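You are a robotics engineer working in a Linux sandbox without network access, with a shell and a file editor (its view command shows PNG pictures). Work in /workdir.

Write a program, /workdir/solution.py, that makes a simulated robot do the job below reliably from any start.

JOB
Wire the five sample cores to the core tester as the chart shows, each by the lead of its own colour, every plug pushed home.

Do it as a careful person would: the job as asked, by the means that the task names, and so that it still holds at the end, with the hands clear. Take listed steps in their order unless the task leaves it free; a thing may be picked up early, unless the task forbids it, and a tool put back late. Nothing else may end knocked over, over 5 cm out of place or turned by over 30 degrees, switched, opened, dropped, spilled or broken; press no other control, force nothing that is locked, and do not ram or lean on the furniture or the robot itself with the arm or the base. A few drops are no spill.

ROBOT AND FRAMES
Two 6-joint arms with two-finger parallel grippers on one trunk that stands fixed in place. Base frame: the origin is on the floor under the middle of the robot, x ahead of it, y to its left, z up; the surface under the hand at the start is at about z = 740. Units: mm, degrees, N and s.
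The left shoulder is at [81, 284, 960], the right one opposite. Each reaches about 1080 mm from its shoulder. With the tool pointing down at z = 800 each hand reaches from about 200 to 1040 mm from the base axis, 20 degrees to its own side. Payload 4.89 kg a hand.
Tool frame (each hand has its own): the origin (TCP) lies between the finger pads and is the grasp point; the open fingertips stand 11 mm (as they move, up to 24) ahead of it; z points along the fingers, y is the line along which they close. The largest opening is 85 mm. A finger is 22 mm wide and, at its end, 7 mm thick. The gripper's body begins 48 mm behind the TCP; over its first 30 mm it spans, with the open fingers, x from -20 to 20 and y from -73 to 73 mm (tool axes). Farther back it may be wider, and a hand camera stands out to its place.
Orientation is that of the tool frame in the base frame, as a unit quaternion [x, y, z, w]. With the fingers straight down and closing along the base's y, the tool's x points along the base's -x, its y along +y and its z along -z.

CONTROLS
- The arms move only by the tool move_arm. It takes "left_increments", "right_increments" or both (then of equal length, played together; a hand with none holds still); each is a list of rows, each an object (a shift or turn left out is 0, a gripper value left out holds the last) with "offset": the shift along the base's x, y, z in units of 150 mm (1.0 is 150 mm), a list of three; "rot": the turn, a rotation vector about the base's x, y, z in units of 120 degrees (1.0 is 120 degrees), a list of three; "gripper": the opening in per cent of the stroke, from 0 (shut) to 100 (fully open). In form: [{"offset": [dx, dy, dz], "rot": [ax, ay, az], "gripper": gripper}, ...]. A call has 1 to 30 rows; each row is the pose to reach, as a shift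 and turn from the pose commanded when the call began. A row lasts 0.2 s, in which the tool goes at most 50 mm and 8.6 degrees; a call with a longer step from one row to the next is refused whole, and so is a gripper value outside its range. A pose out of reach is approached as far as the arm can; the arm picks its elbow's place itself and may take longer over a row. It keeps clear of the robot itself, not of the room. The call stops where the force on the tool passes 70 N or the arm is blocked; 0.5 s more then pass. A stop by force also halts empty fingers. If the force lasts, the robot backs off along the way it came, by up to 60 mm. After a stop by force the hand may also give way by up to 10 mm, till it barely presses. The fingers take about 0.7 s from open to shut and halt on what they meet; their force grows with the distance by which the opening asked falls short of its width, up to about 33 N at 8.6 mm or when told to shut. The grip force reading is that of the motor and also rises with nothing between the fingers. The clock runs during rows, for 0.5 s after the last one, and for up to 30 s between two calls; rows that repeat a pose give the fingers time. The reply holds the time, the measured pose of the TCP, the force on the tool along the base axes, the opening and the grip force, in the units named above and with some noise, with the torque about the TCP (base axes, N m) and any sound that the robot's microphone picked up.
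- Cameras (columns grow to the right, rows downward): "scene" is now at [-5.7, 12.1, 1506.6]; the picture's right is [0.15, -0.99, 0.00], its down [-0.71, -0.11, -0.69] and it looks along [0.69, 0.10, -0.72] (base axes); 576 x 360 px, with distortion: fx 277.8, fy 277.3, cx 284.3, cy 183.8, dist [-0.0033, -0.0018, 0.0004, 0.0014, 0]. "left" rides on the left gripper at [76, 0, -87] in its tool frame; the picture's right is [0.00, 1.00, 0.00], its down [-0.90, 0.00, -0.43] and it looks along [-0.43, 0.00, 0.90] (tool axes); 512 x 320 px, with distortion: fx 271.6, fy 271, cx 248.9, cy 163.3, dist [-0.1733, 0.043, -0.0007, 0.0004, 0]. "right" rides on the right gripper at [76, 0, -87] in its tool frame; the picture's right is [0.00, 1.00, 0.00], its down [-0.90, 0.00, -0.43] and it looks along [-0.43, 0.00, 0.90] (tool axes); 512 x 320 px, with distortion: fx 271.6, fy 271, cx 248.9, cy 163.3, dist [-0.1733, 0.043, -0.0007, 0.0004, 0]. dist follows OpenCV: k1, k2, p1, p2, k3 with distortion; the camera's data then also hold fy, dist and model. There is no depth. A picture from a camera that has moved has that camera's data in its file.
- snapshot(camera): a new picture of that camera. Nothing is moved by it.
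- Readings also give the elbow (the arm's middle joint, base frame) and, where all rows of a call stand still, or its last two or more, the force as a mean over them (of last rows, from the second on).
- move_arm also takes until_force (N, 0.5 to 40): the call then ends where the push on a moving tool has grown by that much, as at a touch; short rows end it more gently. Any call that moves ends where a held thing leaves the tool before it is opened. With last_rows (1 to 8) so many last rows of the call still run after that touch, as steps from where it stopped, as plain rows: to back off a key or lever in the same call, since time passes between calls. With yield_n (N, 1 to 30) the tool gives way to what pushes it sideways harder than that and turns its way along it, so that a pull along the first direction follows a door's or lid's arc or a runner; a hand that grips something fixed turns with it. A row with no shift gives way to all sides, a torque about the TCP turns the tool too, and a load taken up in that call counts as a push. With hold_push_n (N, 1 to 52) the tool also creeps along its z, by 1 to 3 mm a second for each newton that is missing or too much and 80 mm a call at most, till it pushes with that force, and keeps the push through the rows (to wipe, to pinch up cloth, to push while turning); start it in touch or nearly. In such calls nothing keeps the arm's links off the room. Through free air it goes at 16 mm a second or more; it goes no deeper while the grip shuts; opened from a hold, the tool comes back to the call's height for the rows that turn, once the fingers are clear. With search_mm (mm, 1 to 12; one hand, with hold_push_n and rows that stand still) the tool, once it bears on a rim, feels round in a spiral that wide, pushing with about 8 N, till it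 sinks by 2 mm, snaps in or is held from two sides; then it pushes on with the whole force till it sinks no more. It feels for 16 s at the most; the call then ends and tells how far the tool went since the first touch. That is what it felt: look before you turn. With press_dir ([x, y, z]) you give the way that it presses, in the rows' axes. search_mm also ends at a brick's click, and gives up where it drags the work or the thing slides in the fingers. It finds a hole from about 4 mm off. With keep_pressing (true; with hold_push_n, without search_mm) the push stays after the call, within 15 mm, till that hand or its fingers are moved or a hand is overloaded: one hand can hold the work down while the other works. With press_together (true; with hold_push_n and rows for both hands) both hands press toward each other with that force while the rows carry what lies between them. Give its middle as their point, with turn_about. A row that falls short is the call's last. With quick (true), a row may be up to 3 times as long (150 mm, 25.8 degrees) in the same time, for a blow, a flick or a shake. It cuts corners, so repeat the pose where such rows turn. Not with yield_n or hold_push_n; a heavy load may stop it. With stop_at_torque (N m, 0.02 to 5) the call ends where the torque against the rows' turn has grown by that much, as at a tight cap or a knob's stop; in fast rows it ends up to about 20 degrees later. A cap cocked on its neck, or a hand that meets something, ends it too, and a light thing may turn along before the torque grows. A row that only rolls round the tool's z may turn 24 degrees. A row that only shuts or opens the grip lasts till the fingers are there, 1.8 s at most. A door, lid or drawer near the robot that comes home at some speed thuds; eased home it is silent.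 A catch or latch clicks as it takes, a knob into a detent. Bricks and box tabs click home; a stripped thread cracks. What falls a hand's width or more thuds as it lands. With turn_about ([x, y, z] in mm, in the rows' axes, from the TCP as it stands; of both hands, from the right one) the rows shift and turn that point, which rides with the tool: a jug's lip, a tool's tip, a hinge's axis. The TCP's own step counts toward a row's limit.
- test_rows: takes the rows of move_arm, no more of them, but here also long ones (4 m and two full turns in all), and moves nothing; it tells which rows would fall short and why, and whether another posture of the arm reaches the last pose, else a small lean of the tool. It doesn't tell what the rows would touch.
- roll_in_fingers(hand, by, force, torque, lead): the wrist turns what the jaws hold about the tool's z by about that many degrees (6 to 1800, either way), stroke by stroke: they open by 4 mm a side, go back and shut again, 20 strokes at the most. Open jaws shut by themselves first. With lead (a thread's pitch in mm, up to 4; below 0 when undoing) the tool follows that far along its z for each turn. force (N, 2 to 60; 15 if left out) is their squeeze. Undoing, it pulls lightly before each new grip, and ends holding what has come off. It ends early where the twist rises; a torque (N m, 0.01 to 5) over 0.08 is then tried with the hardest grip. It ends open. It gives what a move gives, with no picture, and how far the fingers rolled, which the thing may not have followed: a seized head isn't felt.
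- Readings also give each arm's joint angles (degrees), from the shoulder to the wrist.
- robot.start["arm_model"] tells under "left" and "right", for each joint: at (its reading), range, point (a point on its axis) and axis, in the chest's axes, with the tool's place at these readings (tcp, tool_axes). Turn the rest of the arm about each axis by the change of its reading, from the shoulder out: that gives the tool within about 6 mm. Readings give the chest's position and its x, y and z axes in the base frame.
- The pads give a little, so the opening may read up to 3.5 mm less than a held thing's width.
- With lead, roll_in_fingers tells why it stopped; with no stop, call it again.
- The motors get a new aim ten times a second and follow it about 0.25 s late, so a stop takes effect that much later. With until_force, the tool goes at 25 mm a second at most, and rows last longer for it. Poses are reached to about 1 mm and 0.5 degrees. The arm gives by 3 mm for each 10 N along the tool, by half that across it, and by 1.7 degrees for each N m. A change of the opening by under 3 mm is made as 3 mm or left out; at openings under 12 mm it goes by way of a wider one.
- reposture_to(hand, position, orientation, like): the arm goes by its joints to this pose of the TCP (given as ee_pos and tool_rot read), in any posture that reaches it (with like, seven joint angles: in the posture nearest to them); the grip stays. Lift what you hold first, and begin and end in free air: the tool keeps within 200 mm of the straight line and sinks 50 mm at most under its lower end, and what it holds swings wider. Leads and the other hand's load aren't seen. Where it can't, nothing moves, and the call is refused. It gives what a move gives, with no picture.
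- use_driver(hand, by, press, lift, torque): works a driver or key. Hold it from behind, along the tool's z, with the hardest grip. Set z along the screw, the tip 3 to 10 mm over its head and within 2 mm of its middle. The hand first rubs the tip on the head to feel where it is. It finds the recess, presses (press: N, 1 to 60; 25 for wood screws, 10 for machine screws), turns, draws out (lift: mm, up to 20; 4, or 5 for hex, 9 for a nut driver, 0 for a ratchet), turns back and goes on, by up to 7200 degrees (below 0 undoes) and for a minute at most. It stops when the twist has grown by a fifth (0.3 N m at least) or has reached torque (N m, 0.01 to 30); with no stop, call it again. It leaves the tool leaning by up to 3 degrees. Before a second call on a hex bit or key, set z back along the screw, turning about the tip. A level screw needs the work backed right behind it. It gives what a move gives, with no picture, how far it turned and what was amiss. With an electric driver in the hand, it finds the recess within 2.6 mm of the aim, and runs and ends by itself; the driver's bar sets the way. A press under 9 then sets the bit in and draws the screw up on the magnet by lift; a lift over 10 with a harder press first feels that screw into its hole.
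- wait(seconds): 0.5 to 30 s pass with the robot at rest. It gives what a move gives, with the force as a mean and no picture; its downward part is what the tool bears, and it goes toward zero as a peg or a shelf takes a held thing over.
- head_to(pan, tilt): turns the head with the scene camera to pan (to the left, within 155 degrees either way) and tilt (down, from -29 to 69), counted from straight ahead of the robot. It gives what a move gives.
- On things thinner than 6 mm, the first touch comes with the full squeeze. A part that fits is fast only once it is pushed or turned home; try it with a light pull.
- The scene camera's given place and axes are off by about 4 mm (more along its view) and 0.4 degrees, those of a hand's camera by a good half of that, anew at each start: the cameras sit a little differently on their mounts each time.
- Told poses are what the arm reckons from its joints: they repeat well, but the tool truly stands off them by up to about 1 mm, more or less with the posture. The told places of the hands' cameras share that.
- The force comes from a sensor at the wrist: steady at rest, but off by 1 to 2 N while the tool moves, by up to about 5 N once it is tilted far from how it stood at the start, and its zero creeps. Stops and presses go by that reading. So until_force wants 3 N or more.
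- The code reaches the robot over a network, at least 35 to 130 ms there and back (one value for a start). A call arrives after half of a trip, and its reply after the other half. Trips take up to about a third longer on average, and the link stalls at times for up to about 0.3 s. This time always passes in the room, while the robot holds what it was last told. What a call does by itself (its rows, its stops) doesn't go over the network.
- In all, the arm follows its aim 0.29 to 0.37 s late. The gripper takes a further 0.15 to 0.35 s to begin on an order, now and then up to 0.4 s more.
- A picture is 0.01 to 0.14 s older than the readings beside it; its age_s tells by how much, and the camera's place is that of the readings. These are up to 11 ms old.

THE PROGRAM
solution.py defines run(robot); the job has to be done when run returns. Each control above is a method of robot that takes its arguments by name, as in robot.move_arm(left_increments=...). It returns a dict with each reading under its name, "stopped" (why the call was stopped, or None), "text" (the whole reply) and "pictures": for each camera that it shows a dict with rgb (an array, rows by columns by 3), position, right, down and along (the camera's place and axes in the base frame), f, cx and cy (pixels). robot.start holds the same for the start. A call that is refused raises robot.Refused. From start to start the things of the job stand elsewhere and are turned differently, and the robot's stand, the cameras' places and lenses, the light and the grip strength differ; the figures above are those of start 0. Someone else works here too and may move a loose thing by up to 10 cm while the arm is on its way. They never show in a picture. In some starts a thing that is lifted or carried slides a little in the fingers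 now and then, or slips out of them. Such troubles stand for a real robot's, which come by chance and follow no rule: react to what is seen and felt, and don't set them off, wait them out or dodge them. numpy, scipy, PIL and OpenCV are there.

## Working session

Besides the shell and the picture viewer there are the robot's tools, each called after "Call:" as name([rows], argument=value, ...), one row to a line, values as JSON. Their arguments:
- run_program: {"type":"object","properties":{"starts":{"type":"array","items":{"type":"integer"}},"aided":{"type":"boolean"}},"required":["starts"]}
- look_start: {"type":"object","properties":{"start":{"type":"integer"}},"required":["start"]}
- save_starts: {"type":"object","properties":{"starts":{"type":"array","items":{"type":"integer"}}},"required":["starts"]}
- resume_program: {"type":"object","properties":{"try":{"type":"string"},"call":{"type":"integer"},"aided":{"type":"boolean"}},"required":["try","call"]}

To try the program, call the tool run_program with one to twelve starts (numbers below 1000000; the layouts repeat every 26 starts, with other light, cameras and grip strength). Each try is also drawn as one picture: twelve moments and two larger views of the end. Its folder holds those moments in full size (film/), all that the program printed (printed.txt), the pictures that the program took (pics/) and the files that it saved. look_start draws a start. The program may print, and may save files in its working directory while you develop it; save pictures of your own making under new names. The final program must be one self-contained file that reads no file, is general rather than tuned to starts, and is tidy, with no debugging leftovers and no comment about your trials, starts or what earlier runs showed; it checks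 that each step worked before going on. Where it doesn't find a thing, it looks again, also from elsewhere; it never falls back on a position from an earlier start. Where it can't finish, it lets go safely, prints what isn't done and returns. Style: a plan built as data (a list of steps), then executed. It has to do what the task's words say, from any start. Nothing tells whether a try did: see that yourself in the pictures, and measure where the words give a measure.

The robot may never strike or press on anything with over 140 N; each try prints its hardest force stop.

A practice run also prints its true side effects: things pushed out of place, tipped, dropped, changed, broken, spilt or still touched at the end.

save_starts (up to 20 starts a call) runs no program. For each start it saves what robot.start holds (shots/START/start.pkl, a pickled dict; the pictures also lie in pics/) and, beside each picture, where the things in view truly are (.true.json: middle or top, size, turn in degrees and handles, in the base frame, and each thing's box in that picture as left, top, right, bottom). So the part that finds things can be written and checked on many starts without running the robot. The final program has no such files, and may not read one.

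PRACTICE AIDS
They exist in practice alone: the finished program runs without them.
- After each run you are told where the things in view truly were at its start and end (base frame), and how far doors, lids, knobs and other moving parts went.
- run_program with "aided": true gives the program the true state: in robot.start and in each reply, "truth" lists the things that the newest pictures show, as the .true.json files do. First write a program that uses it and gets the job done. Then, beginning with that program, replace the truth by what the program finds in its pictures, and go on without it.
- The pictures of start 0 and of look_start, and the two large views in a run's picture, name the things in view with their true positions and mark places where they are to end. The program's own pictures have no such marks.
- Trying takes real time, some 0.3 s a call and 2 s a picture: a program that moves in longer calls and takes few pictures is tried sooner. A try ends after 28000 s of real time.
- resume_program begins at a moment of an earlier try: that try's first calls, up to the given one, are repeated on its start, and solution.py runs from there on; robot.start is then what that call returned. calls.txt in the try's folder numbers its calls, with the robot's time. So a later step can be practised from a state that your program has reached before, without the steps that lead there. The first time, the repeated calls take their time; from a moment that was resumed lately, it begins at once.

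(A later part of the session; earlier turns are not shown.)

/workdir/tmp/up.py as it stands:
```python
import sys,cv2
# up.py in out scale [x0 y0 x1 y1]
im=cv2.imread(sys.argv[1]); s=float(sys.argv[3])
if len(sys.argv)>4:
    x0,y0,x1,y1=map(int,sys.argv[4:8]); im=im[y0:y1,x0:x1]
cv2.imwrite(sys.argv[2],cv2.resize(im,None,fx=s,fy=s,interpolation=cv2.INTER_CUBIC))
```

View /workdir/tmp/h1.png

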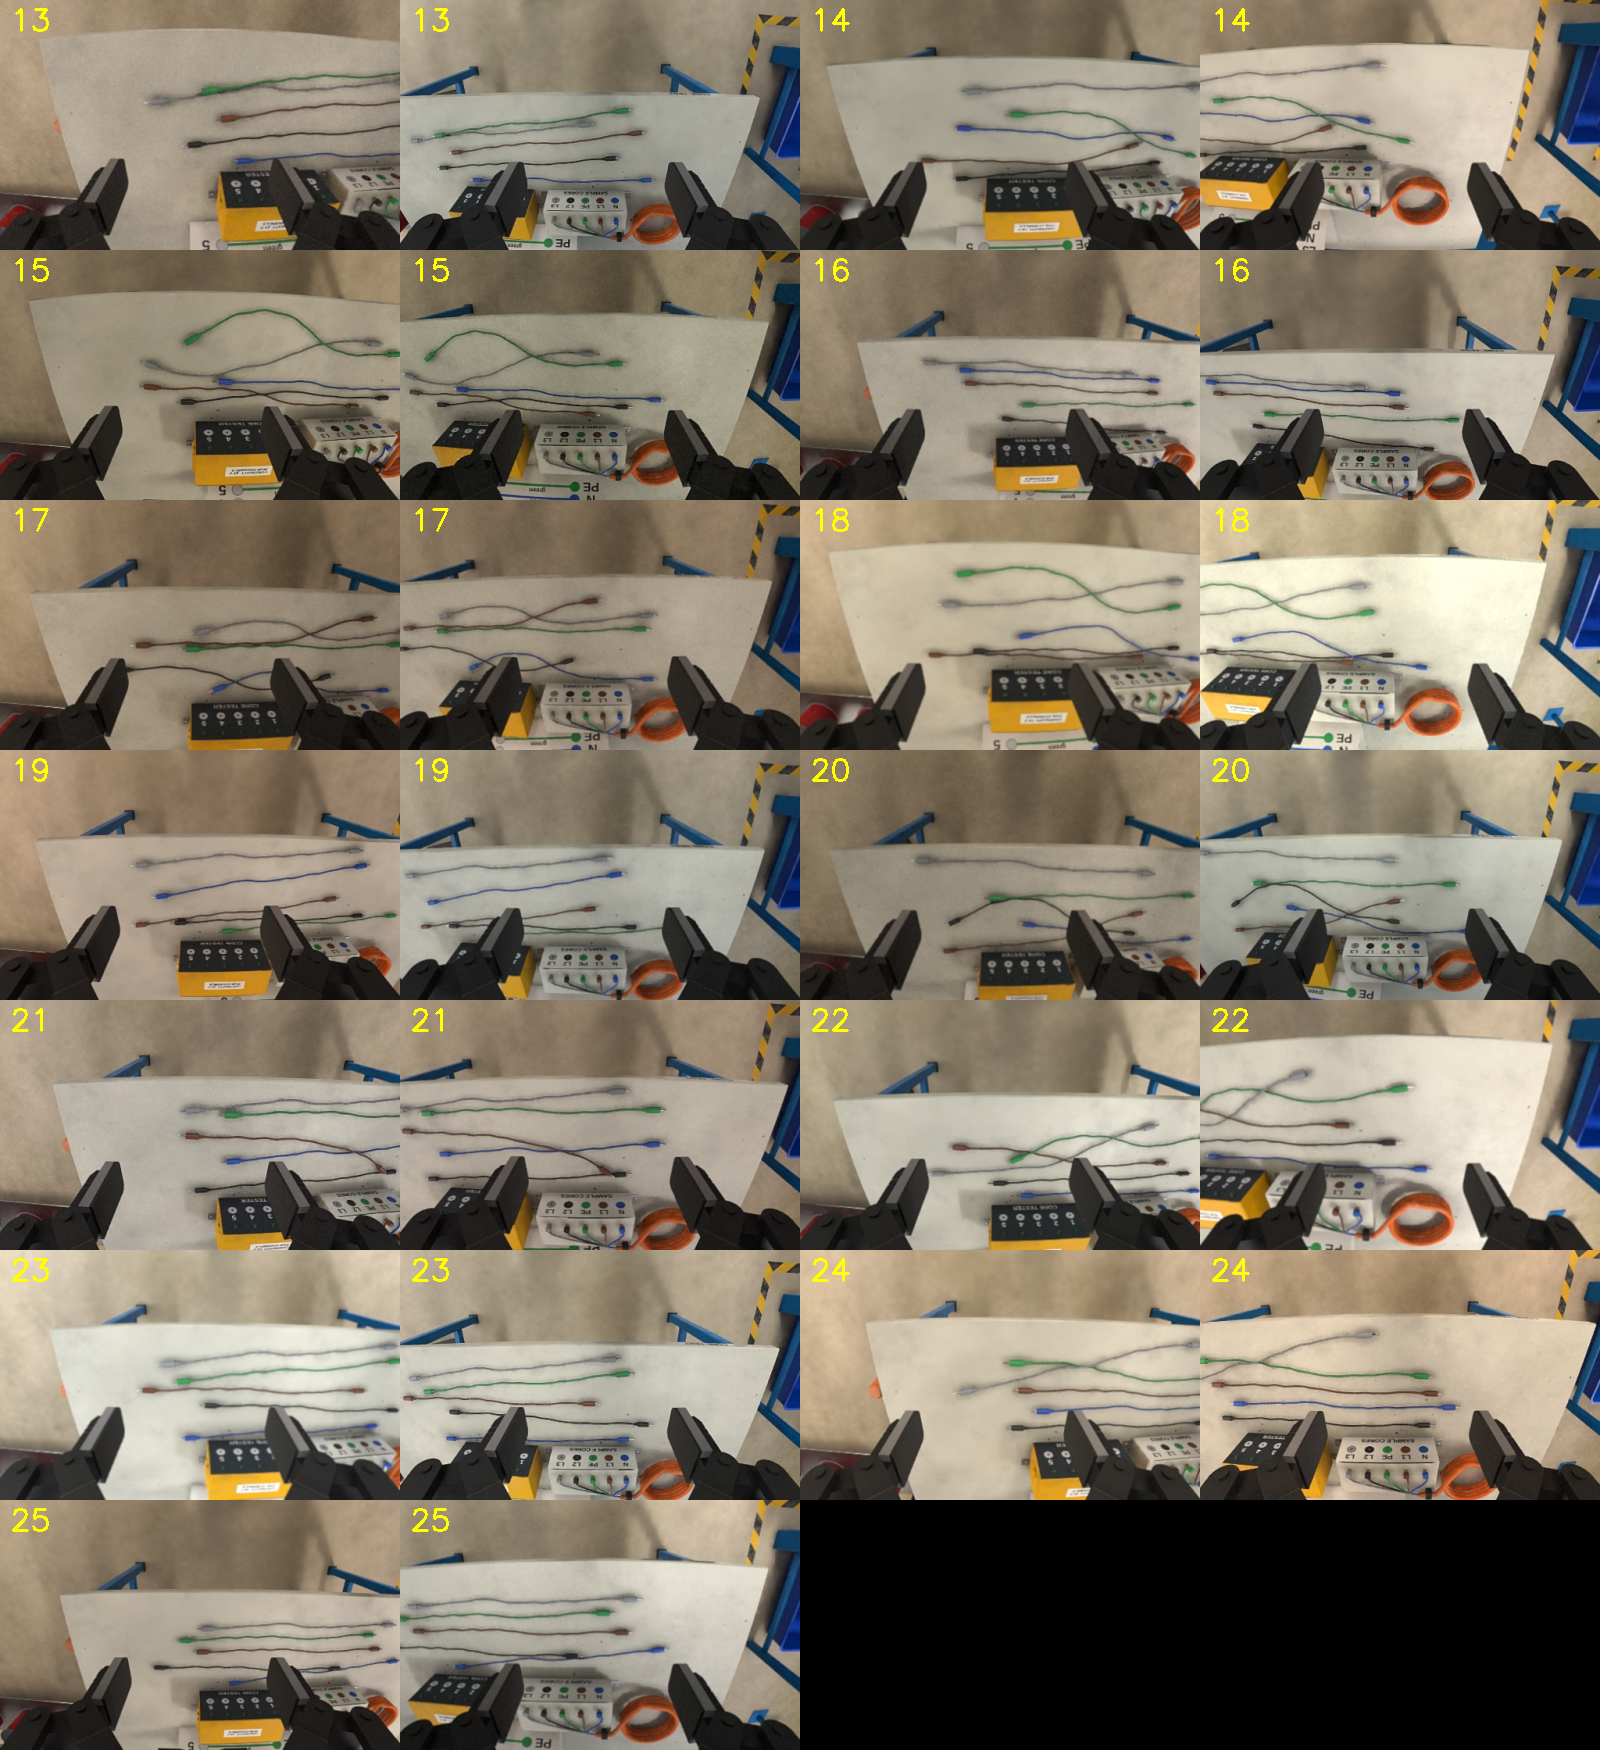

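```bash
cd /workdir && mkdir -p dev && cat > dev/base.py <<'E'
import numpy as np, cv2, time, pickle, os
from scipy.spatial.transform import Rotation as Rot, Slerp

def Rz(a): return Rot.from_euler('z',a,degrees=True).as_matrix()
def Ry(a): return Rot.from_euler('y',a,degrees=True).as_matrix()
def Rx(a): return Rot.from_euler('x',a,degrees=True).as_matrix()
DOWN=np.diag([-1.,1.,-1.])
def tool(yaw=0,pitch=0,roll=0):
    # pitch>0: fingers point forward (along yaw) and down
    return Rz(yaw)@Rx(roll)@Ry(-pitch)@DOWN

class Bot:
    def __init__(s,robot):
        s.r=robot; s.last=robot.start; s.log=[]
        s.cmd={h:s.pose(h) for h in ('left','right')}
    def pose(s,h):
        return np.array(s.last[h+'_ee_pos'],float), Rot.from_quat(s.last[h+'_tool_rot']).as_matrix()
    def rows(s,h,way,n=None,step=45,turn=8,grip=None):
        p0,R0=s.cmd[h]; rows=[]; p,R=p0,R0
        for (q,Q) in way:
            rv=Rot.from_matrix(Q@R.T).as_rotvec()
            k=n or max(1,int(np.ceil(max(np.linalg.norm(q-p)/step,np.degrees(np.linalg.norm(rv))/turn))))
            for i in range(1,k+1):
                rows.append((p+(q-p)*i/k,Rot.from_rotvec(rv*i/k).as_matrix()@R))
            p,R=q,Q
        return rows
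    def go(s,h,p,R=None,grip=None,step=45,turn=8,hold=0,**kw):
        R=s.cmd[h][1] if R is None else R
        rows=s.rows(h,[(np.array(p,float),R)],step=step,turn=turn)
        rows+= [rows[-1]]*hold
        while rows:
            part,rows=rows[:30],rows[30:]
            p0,R0=s.cmd[h]
            inc=[dict(offset=((q-p0)/150).tolist(),rot=(np.degrees(Rot.from_matrix(Q@R0.T).as_rotvec())/120).tolist()) for q,Q in part]
            if grip is not None:
                for r in inc: r['gripper']=grip/0.85
            s.last=s.r.move_arm(**{h+'_increments':inc},**kw)
            s.cmd[h]=part[-1]
            if s.last['stopped']:
                s.cmd[h]=s.pose(h); print('STOP',s.last['stopped']); break
        return s.last
    def snap(s,cam,tag=''):
        r=s.r.snapshot(camera=cam); s.last=r
        s.log.append((tag,cam,r)); return r['pictures'][cam]
    def save(s):
        pickle.dump(s.log,open('log.pkl','wb'))
E
cat > solution.py <<'E'
import sys; sys.path.insert(0,'/workdir/dev')
from base import *
def run(robot):
    print(os.getcwd(), [a for a in dir(robot) if not a.startswith('_')])
    b=Bot(robot)
    t=time.time()
    r=b.go('left',[760,250,900],tool(0,20))
    print(r['text'], r.keys(), r['pictures'].keys(), time.time()-t)
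    b.snap('left'); print(b.last['text'], time.time()-t)
    r=b.go('right',[760,-150,900],tool(0,20))
    b.snap('right'); b.snap('scene')
    for h,y in (('left',200),('right',-40)):
        for p,R in [([820,y,860],tool(0,30)),([820,y+50,830],tool(-15,40)),([820,y-50,830],tool(15,40)),([840,y,830],tool(0,45)),([860,y,960],tool(0,0))]:
            r=b.go(h,p,R); print(h,p,r[h+'_ee_pos'],r[h+'_joint angles'],r[h+'_ft_force'],r['time_s'],time.time()-t)
            b.snap(h)
        b.go(h,[700,400 if h=='left' else -300,950],tool(0,0))
    # plug close-ups
    for g in (85,40,25,13,0):
        b.go('left',[687,392,800],tool(90,0),grip=g,hold=4); print(b.last['left_width']); b.snap('left')
    b.go('left',[687,392,780],tool(0,0),grip=40); b.snap('left')
    b.go('left',[687,392,790],tool(90,25),grip=40); b.snap('left'); b.snap('scene')
    b.go('right',[640,150,830],tool(90,40),grip=85); b.snap('right')
    print(b.last['text'],time.time()-t)
    b.save()
E
```

```text
(no output)
```

Call:
run_program(starts=[0], aided=true)

```text
start 0: the program ran to its end; ended at 49 s after 44 calls; force stops 0; side effects: none; picture: runs/004_start0/film.png
truly, at the start (base frame, mm): grey test lead middle [625.0, -19.0, 742.0]; test plug middle [622.0, 239.0, 746.0], turned 123.0 degrees; test plug middle [629.0, -276.0, 746.0], turned 4.0 degrees; green test lead middle [690.0, 134.0, 743.0]; test plug middle [687.0, 392.0, 746.0], turned 1.0 degrees; test plug middle [692.0, -124.0, 746.0], turned 180.0 degrees; brown test lead middle [788.0, 139.0, 743.0]; test plug middle [857.0, 385.0, 746.0], turned -12.0 degrees; test plug middle [725.0, -108.0, 746.0], turned 176.0 degrees; blue test lead middle [755.0, 110.0, 743.0]; test plug middle [741.0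, 367.0, 746.0], turned -177.0 degrees; test plug middle [785.0, -144.0, 746.0], turned 7.0 degrees; black test lead middle [789.0, -12.0, 744.0]; test plug middle [778.0, 225.0, 747.0], turned 11.0 degrees; test plug middle [736.0, -257.0, 746.0], turned 176.0 degrees
truly, at the end (base frame, mm): grey test lead middle [625.0, -19.0, 742.0]; test plug middle [622.0, 239.0, 746.0], turned 123.0 degrees; green test lead middle [690.0, 134.0, 743.0]; test plug middle [687.0, 392.0, 746.0], turned 1.0 degrees; test plug middle [692.0, -124.0, 746.0], turned 180.0 degrees; brown test lead middle [788.0, 139.0, 743.0]; test plug middle [857.0, 385.0, 746.0], turned -12.0 degrees; blue test lead middle [755.0, 110.0, 743.0]; test plug middle [741.0, 367.0, 746.0], turned -177.0 degrees; black test lead middle [789.0, -12.0, 744.0]; test plug middle [778.0, 225.0, 747.0], turned 11.0 degrees
0.17]
left_ft_force: [-0.1, 0.4, 0.0]
left_moment: [-0.08, 0.0, 0.0]
left_width: 85.1
left_gripper_force: 0.0
left_joint angles: [3.5, 30.6, 0.0, 95.4, 145.6, 91.6, 3.3]
left_elbow: [276.1, 400.0, 1325.9]
right_ee_pos: [656.6, -289.7, 1085.2]
right_tool_rot: [0.0, 1.0, 0.0, 0.0]
right_ft_force: [0.0, 0.3, -0.1]
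right_moment: [-0.04, 0.02, 0.0]
right_width: 85.1
right_gripper_force: 0.0
right_joint angles: [-0.3, 14.5, 0.0, 82.0, 96.5, 90.0, -0.4]
right_elbow: [166.1, -413.9, 1371.0]
left joints allow a turn about the tool's z of: [170.0, -170.0]
chest position: [0.1, -0.2, 959.9]
chest axes: [[1.0, -0.0001, 0.0], [0.0001, 1.0, 0.0001], [0.0, -0.0001, 1.0]]
head pan, tilt: [8.5, 46.1] dict_keys(['stopped', 'text', 'time_s', 'left_ee_pos', 'left_tool_rot', 'left_ft_force', 'left_moment', 'left_width', 'left_gripper_force', 'left_joint angles', 'left_elbow', 'right_ee_pos', 'right_tool_rot', 'right_ft_force', 'right_moment', 'right_width', 'right_gripper_force', 'right_joint angles', 'right_elbow', "left joints allow a turn about the tool's z of", 'chest position', 'chest axes', 'head pan, tilt', 'truth', 'pictures']) dict_keys([]) 1.2673494815826416
taken 2.700901508331299
left [820, 200, 860] [820.0, 200.2, 859.7] [7.6, 41.4, 0.0, 89.9, 161.1, 93.9, 6.7] [-0.4, 1.4, -0.5] 5.0 7.015872001647949
left [820, 250, 830] [820.1, 250.1, 830.1] [-0.3, 44.0, 0.0, 99.0, 182.0, 80.4, -11.9] [0.1, 0.7, -0.8] 6.3 9.050422191619873
left [820, 150, 830] [820.2, 150.3, 830.0] [15.7, 48.7, 0.0, 87.5, 171.7, 109.3, 24.5] [-0.8, 1.3, -1.2] 7.9 11.2846040725708
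left [840, 200, 830] [839.7, 200.0, 829.9] [8.0, 49.0, 0.0, 93.0, 186.7, 95.8, 5.6] [-0.5, 1.1, -1.1] 9.2 13.415738105773926
left [860, 200, 960] [860.3, 199.4, 960.0] [6.1, 50.5, 0.0, 43.6, 94.1, 89.9, 6.2] [0.3, 0.3, -0.6] 11.2 16.218600749969482
right [820, -40, 860] [819.9, -40.3, 859.8] [20.3, 48.5, 0.0, 75.4, 152.0, 99.9, 18.1] [0.2, 0.1, -0.3] 15.5 20.29485249519348
right [820, 10, 830] [820.1, 9.6, 830.5] [27.6, 56.7, 0.0, 69.0, 157.3, 115.8, 35.3] [0.6, 0.3, -1.9] 16.9 22.572411060333252
right [820, -90, 830] [820.3, -90.4, 829.6] [13.9, 48.9, 0.0, 88.6, 177.7, 89.2, -0.8] [1.0, 1.0, -1.0] 18.5 24.840498447418213
right [840, -40, 830] [839.5, -39.6, 830.6] [21.2, 54.9, 0.0, 78.7, 176.7, 104.9, 15.2] [-0.1, 0.9, -0.8] 19.9 27.003316640853882
right [860, -40, 960] [860.3, -40.0, 960.2] [16.7, 66.2, 0.0, 13.5, 79.9, 89.9, 16.6] [0.6, 0.5, -0.1] 22.1 29.64401650428772
85.1
39.9
24.8
12.9
0.0
taken 58.22299647331238
```

```bash
cd /workdir && ls runs/004_start0 runs/004_start0/pics | head -80; head -5 runs/004_start0/printed.txt | cut -c1-600; head -8 runs/004_start0/calls.txt | cut -c1-200; cat > tmp/grid.py <<'E'
import sys,cv2,numpy as np,glob
# grid.py out cols scale files...
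out,cols,sc=sys.argv[1],int(sys.argv[2]),float(sys.argv[3]); ims=[]
for f in sys.argv[4:]:
    im=cv2.imread(f); im=cv2.resize(im,(int(512*sc),int(320*sc)),interpolation=cv2.INTER_CUBIC if sc>=1 else cv2.INTER_AREA); cv2.putText(im,f.split('/')[-1][:-4],(5,18),0,.6,(0,255,255),2); ims.append(im)
while len(ims)%cols: ims.append(ims[0]*0)
cv2.imwrite(out,np.vstack([np.hstack(ims[i:i+cols]) for i in range(0,len(ims),cols)]))
E
python3 tmp/grid.py tmp/a.png 3 1.1 $(ls runs/004_start0/pics/*.png | sed -n 4,18p)
```

```text
runs/004_start0:
calls.txt
film
film.png
log.pkl
pics
printed.txt
solution.py

runs/004_start0/pics:
000_left.json
000_left.png
000_right.json
000_right.png
000_scene.json
000_scene.png
002_left.json
002_left.png
004_right.json
004_right.png
005_scene.json
005_scene.png
007_left.json
007_left.png
009_left.json
009_left.png
011_left.json
011_left.png
014_left.json
014_left.png
016_left.json
016_left.png
020_right.json
020_right.png
022_right.json
022_right.png
024_right.json
024_right.png
026_right.json
026_right.png
029_right.json
029_right.png
033_left.json
033_left.png
035_left.json
035_left.png
037_left.json
037_left.png
040_left.json
040_left.png
042_left.json
042_left.png
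045_left.json
045_left.png
047_left.json
047_left.png
048_scene.json
048_scene.png
050_right.json
050_right.png
/workdir/runs/004_start0 ['Refused', 'start']
time_s: 1.7
left_ee_pos: [760.0, 249.9, 900.6]
left_tool_rot: [0.0, 0.985, 0.003, 0.17]
left_ft_force: [-0.1, 0.4, 0.0]
1 1.7 s move_arm
2 1.8 s snapshot
3 3.7 s move_arm
4 3.8 s snapshot
5 3.8 s snapshot
6 5.0 s move_arm
7 5.0 s snapshot
8 6.3 s move_arm
```

View /workdir/tmp/a.png

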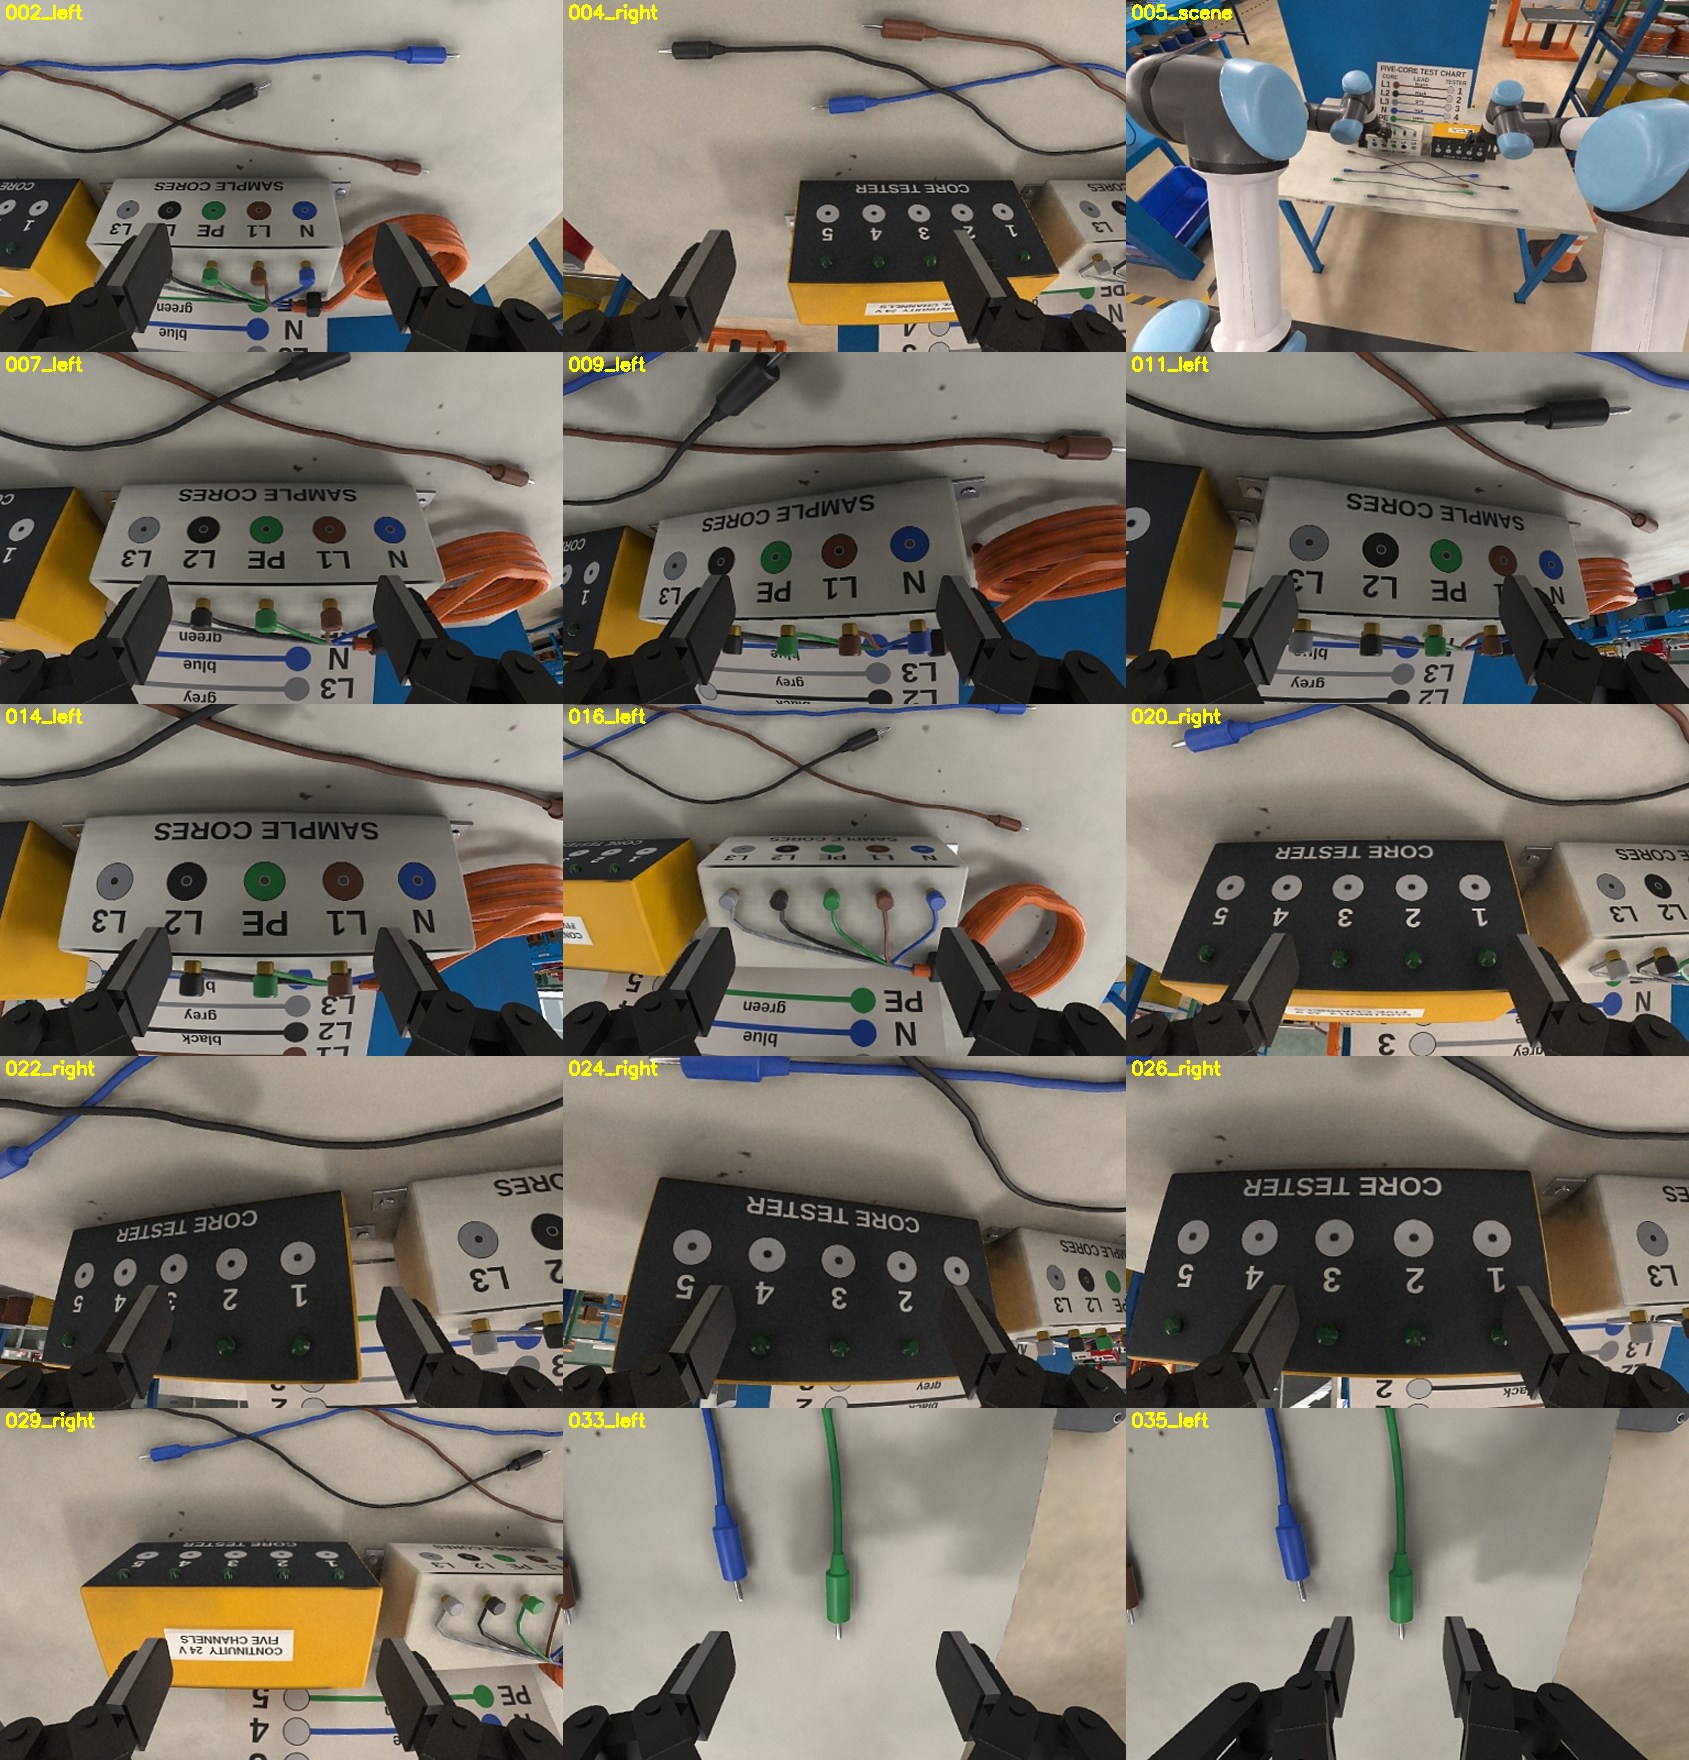

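```bash
cd /workdir && python3 tmp/grid.py tmp/a.png 2 1.6 runs/004_start0/pics/0{37,40,42,45,47}_left.png runs/004_start0/pics/050_right.png; python3 tmp/up.py runs/004_start0/pics/014_left.png tmp/b.png 3; python3 tmp/up.py runs/004_start0/pics/026_right.png tmp/c.png 3
```

```text
(no output)
```

View /workdir/tmp/a.png

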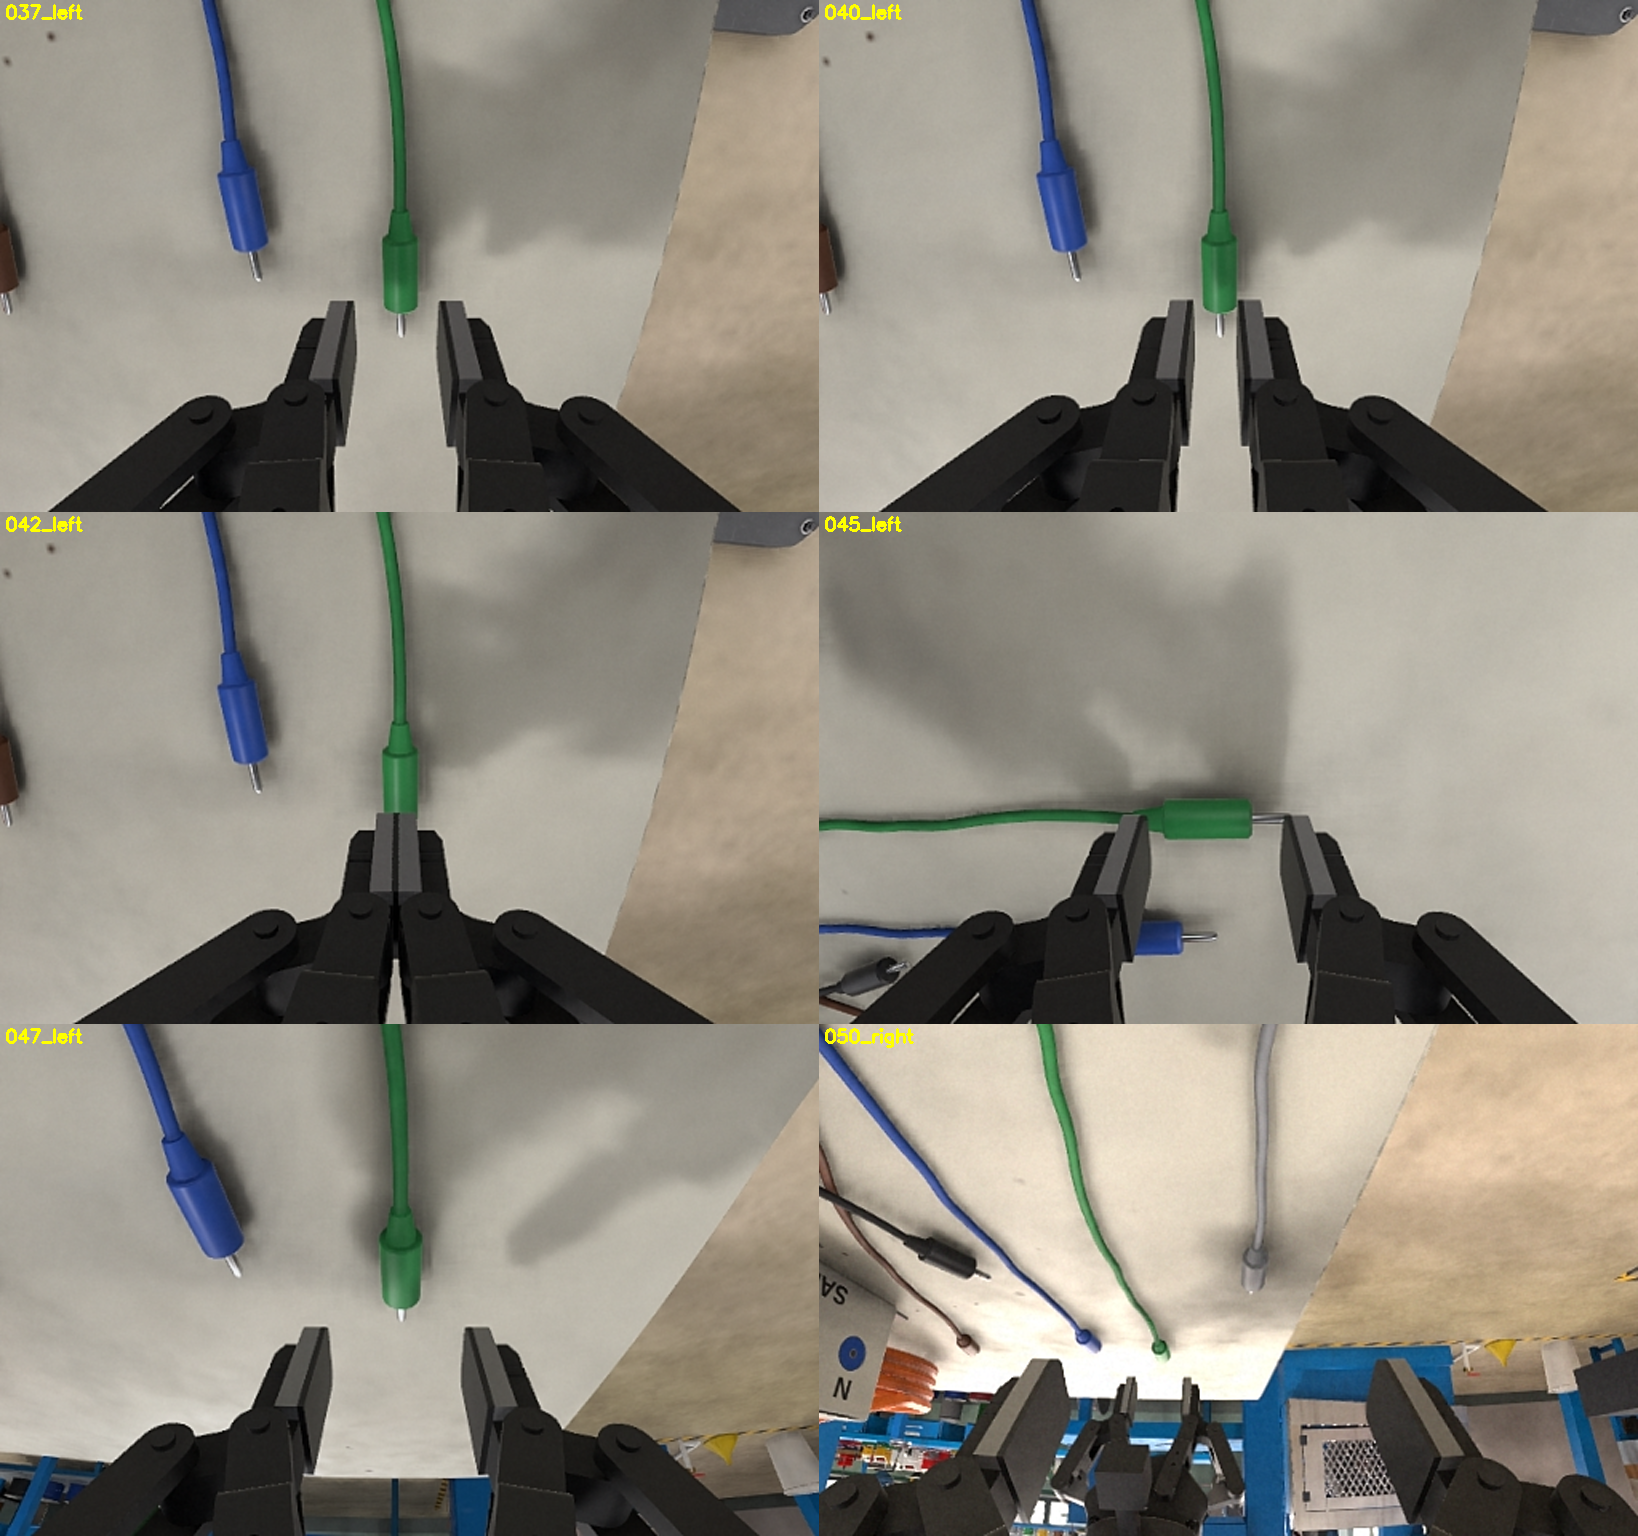

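View /workdir/tmp/b.png

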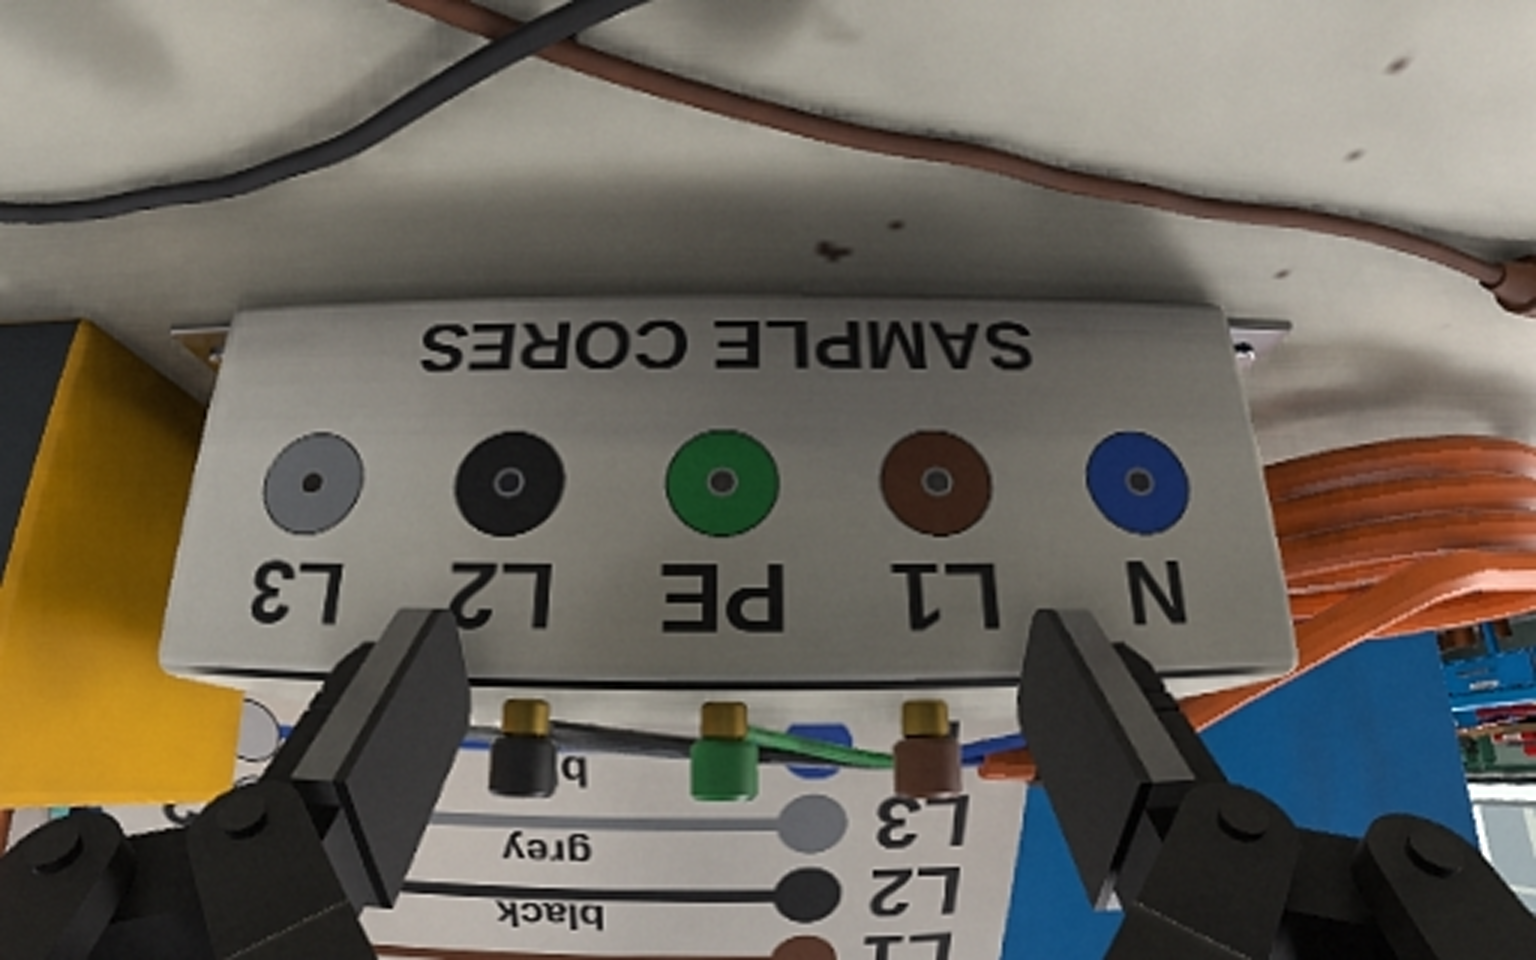

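View /workdir/tmp/c.png

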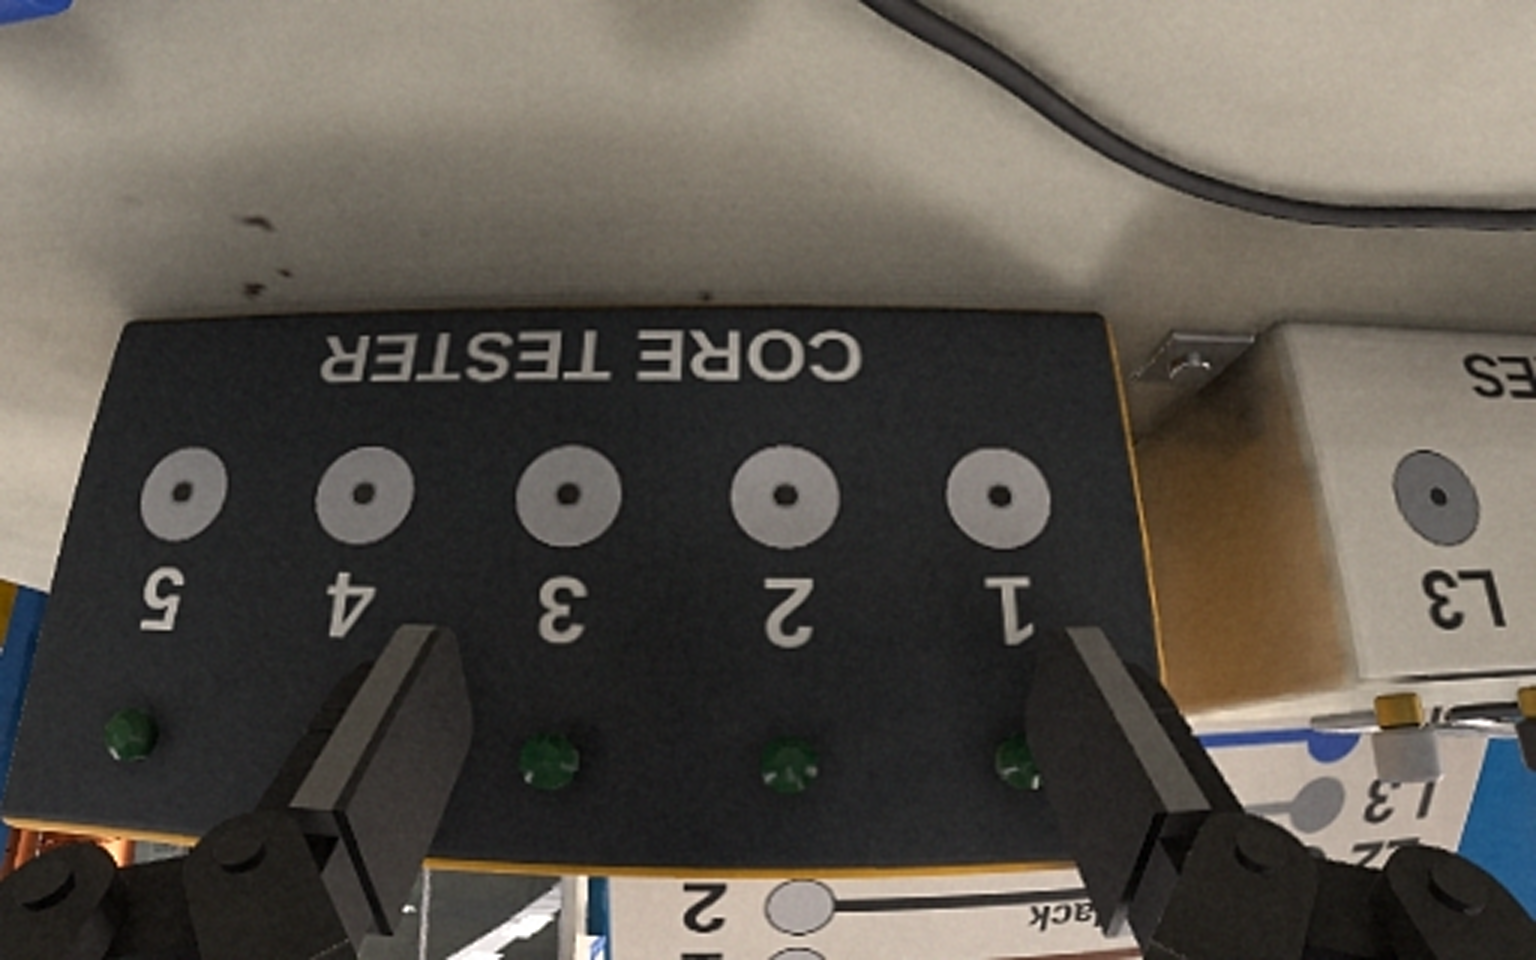

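```bash
cd /workdir && cat > dev/cam.py <<'E'
import numpy as np, cv2, json
def load(path):
    c=json.load(open(path+'.json')); c={k:(np.array(v,float) if isinstance(v,list) else v) for k,v in c.items()}
    c['rgb']=cv2.imread(path+'.png')[:,:,::-1].copy(); return c
def proj(c,P):
    d=np.asarray(P,float)-c['position']; z=d@c['along']; x=d@c['right']/z; y=d@c['down']/z
    k1,k2,p1,p2,k3=c['dist']; r=x*x+y*y; g=1+r*(k1+r*(k2+r*k3))
    return np.stack([c['cx']+c['f']*(x*g+2*p1*x*y+p2*(r+2*x*x)), c['cy']+c['fy']*(y*g+p1*(r+2*y*y)+2*p2*x*y)],-1)
def ray(c,uv):
    K=np.array([[c['f'],0,c['cx']],[0,c['fy'],c['cy']],[0,0,1]])
    q=cv2.undistortPointsIter(np.array(uv,float).reshape(-1,1,2),K,c['dist'],None,None,(3,40,1e-9)).reshape(-1,2)
    d=q[:,:1]*c['right']+q[:,1:]*c['down']+c['along']; return d/np.linalg.norm(d,axis=1,keepdims=True)
def tri(obs):
    A=np.zeros((3,3));b=np.zeros(3)
    for c,uv in obs:
        d=ray(c,uv)[0]; M=np.eye(3)-np.outer(d,d); A+=M; b+=M@c['position']
    P=np.linalg.solve(A,b); return P,[np.round(proj(c,P)-uv,2) for c,uv in obs]
def hit(c,uv,p,n):
    d=ray(c,uv); return c['position']+d*(((np.array(p)-c['position'])@n)/(d@n))[:,None]
E
cat > tmp/t.py <<'E'
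import sys; sys.path.insert(0,'dev')
from cam import *
np.set_printoptions(precision=2,suppress=True)
D='runs/004_start0/pics/'
def refine(c,uv,r=3):
    g=c['rgb'].astype(float).mean(2); u,v=int(round(uv[0])),int(round(uv[1]))
    return uv
L={n:load(D+n) for n in ['002_left','007_left','009_left','011_left','014_left','004_right','020_right','022_right','024_right','026_right']}
def g(x,y,col,row): return np.array([(x-563*col+.5)/1.1-.5,(y-352*row+.5)/1.1-.5])
S={'002_left':[g(128,210,0,0),g(169,210,0,0),g(213,210,0,0),g(259,210,0,0),g(304,210,0,0)],
'007_left':[g(143,529,0,1),g(203,529,0,1),g(266,529,0,1),g(329,529,0,1),g(390,529,0,1)],
'009_left':[g(675,565,1,1),g(720,561,1,1),g(775,557,1,1),g(839,551,1,1),g(909,544,1,1)],
'011_left':[g(1309,542,2,1),g(1380,549,2,1),g(1445,555,2,1),g(1502,560,2,1),g(1551,564,2,1)],
'014_left':[(np.array(p)+.5)/3-.5 for p in [(312,482),(509,482),(721,481),(936,481),(1139,481)]]}
T={'004_right':[g(827,213,1,0),g(873,213,1,0),g(918,213,1,0),g(961,212,1,0),g(1002,211,1,0)],
'020_right':[g(1230,887,2,2),g(1286,887,2,2),g(1347,886,2,2),g(1411,886,2,2),g(1474,886,2,2)],
'022_right':[g(84,1274,0,3),g(125,1272,0,3),g(173,1268,0,3),g(231,1263,0,3),g(297,1257,0,3)],
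'024_right':[g(692,1246,1,3),g(767,1254,1,3),g(838,1261,1,3),g(900,1266,1,3),g(956,1270,1,3)],
'026_right':[(np.array(p)+.5)/3-.5 for p in [(182,491),(363,493),(568,494),(785,495),(1000,495)]]}
for X,n,cs in ((S,'014_left',[(240,312),(1220,307),(160,665),(1297,665),(666,482),(779,482),(721,431),(721,536),(710,481),(733,481),(724,800)]),(T,'026_right',[(125,322),(1105,314),(0,820),(785,865),(731,495),(840,495),(549,760),(790,765)])):
    Ps=[]
    for i in range(5):
        P,e=tri([(L[k],v[i]) for k,v in X.items()]); Ps.append(P); print(P,np.abs(e).max())
    Ps=np.array(Ps); print(np.linalg.norm(np.diff(Ps,axis=0),axis=1))
    t=Ps[-1]-Ps[0]; nrm=np.array([t[1],-t[0],0]); nrm/=np.linalg.norm(nrm); print('yaw',np.degrees(np.arctan2(nrm[1],nrm[0])))
    print(hit(L[n],(np.array(cs)+.5)/3-.5,Ps[2],nrm)-Ps[2])
c=load(D+'045_left')
pts=np.array([(1164,799),(1164,838),(1251,799),(1251,838),(1290,818),(1135,820)],float); pts=(pts-[819,512]+.5)/1.6-.5
print(hit(c,pts,[0,0,746.5],np.array([0,0,1.])))
c=load(D+'040_left')
pts=np.array([(1201,236),(1236,236),(1202,308),(1236,308),(1220,336),(1218,210),(1211,150),(1224,150),(1209,212),(1227,212)],float); pts=(pts-[819,0]+.5)/1.6-.5
print(hit(c,pts,[0,0,746.5],np.array([0,0,1.])))
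E
python3 tmp/t.py
```

```text
[873.29 110.25 783.75] 0.65
[872.69 152.27 784.01] 0.71
[872.76 194.34 784.06] 0.44
[873.13 236.73 783.91] 0.46
[872.21 278.57 784.45] 0.42
[42.02 42.08 42.38 41.86]
yaw 0.3679593052659969
[[   0.72 -111.39  -42.52]
 [  -0.72  112.33  -41.79]
 [   0.72 -112.04   38.21]
 [  -0.72  112.51   38.57]
 [   0.07  -10.5    -0.12]
 [  -0.07   11.5    -0.  ]
 [  -0.      0.13  -10.9 ]
 [  -0.      0.3    10.89]
 [   0.01   -1.92   -0.28]
 [  -0.02    2.56   -0.26]
 [  -0.01    1.08   59.2 ]]
[ 874.42 -159.35  785.98] 0.77
[ 874.64 -117.08  786.27] 0.53
[874.53 -74.84 786.35] 1.0
[875.54 -32.54 785.82] 0.93
[874.92  10.   786.08] 1.24
[42.27 42.24 42.31 42.55]
yaw -0.16800225321188383
[[  -0.33 -113.06  -43.2 ]
 [   0.34  114.75  -43.03]
 [  -0.33 -112.55   68.93]
 [   0.12   42.08   68.07]
 [   0.09   32.23   -0.17]
 [   0.16   53.53   -0.24]
 [  -0.     -0.11   50.47]
 [   0.13   43.1    50.78]]
[[677.07 374.86 746.5 ]
 [691.96 373.92 746.5 ]
 [677.19 402.52 746.5 ]
 [692.05 402.96 746.5 ]
 [684.37 415.48 746.5 ]
 [684.92 364.79 746.5 ]]
[[692.45 373.96 746.5 ]
 [680.14 373.99 746.5 ]
 [692.62 403.62 746.5 ]
 [679.64 403.65 746.5 ]
 [685.74 416.67 746.5 ]
 [686.46 364.34 746.5 ]
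 [688.71 343.7  746.5 ]
 [684.49 343.71 746.5 ]
 [689.55 365.06 746.5 ]
 [683.37 365.07 746.5 ]]
```

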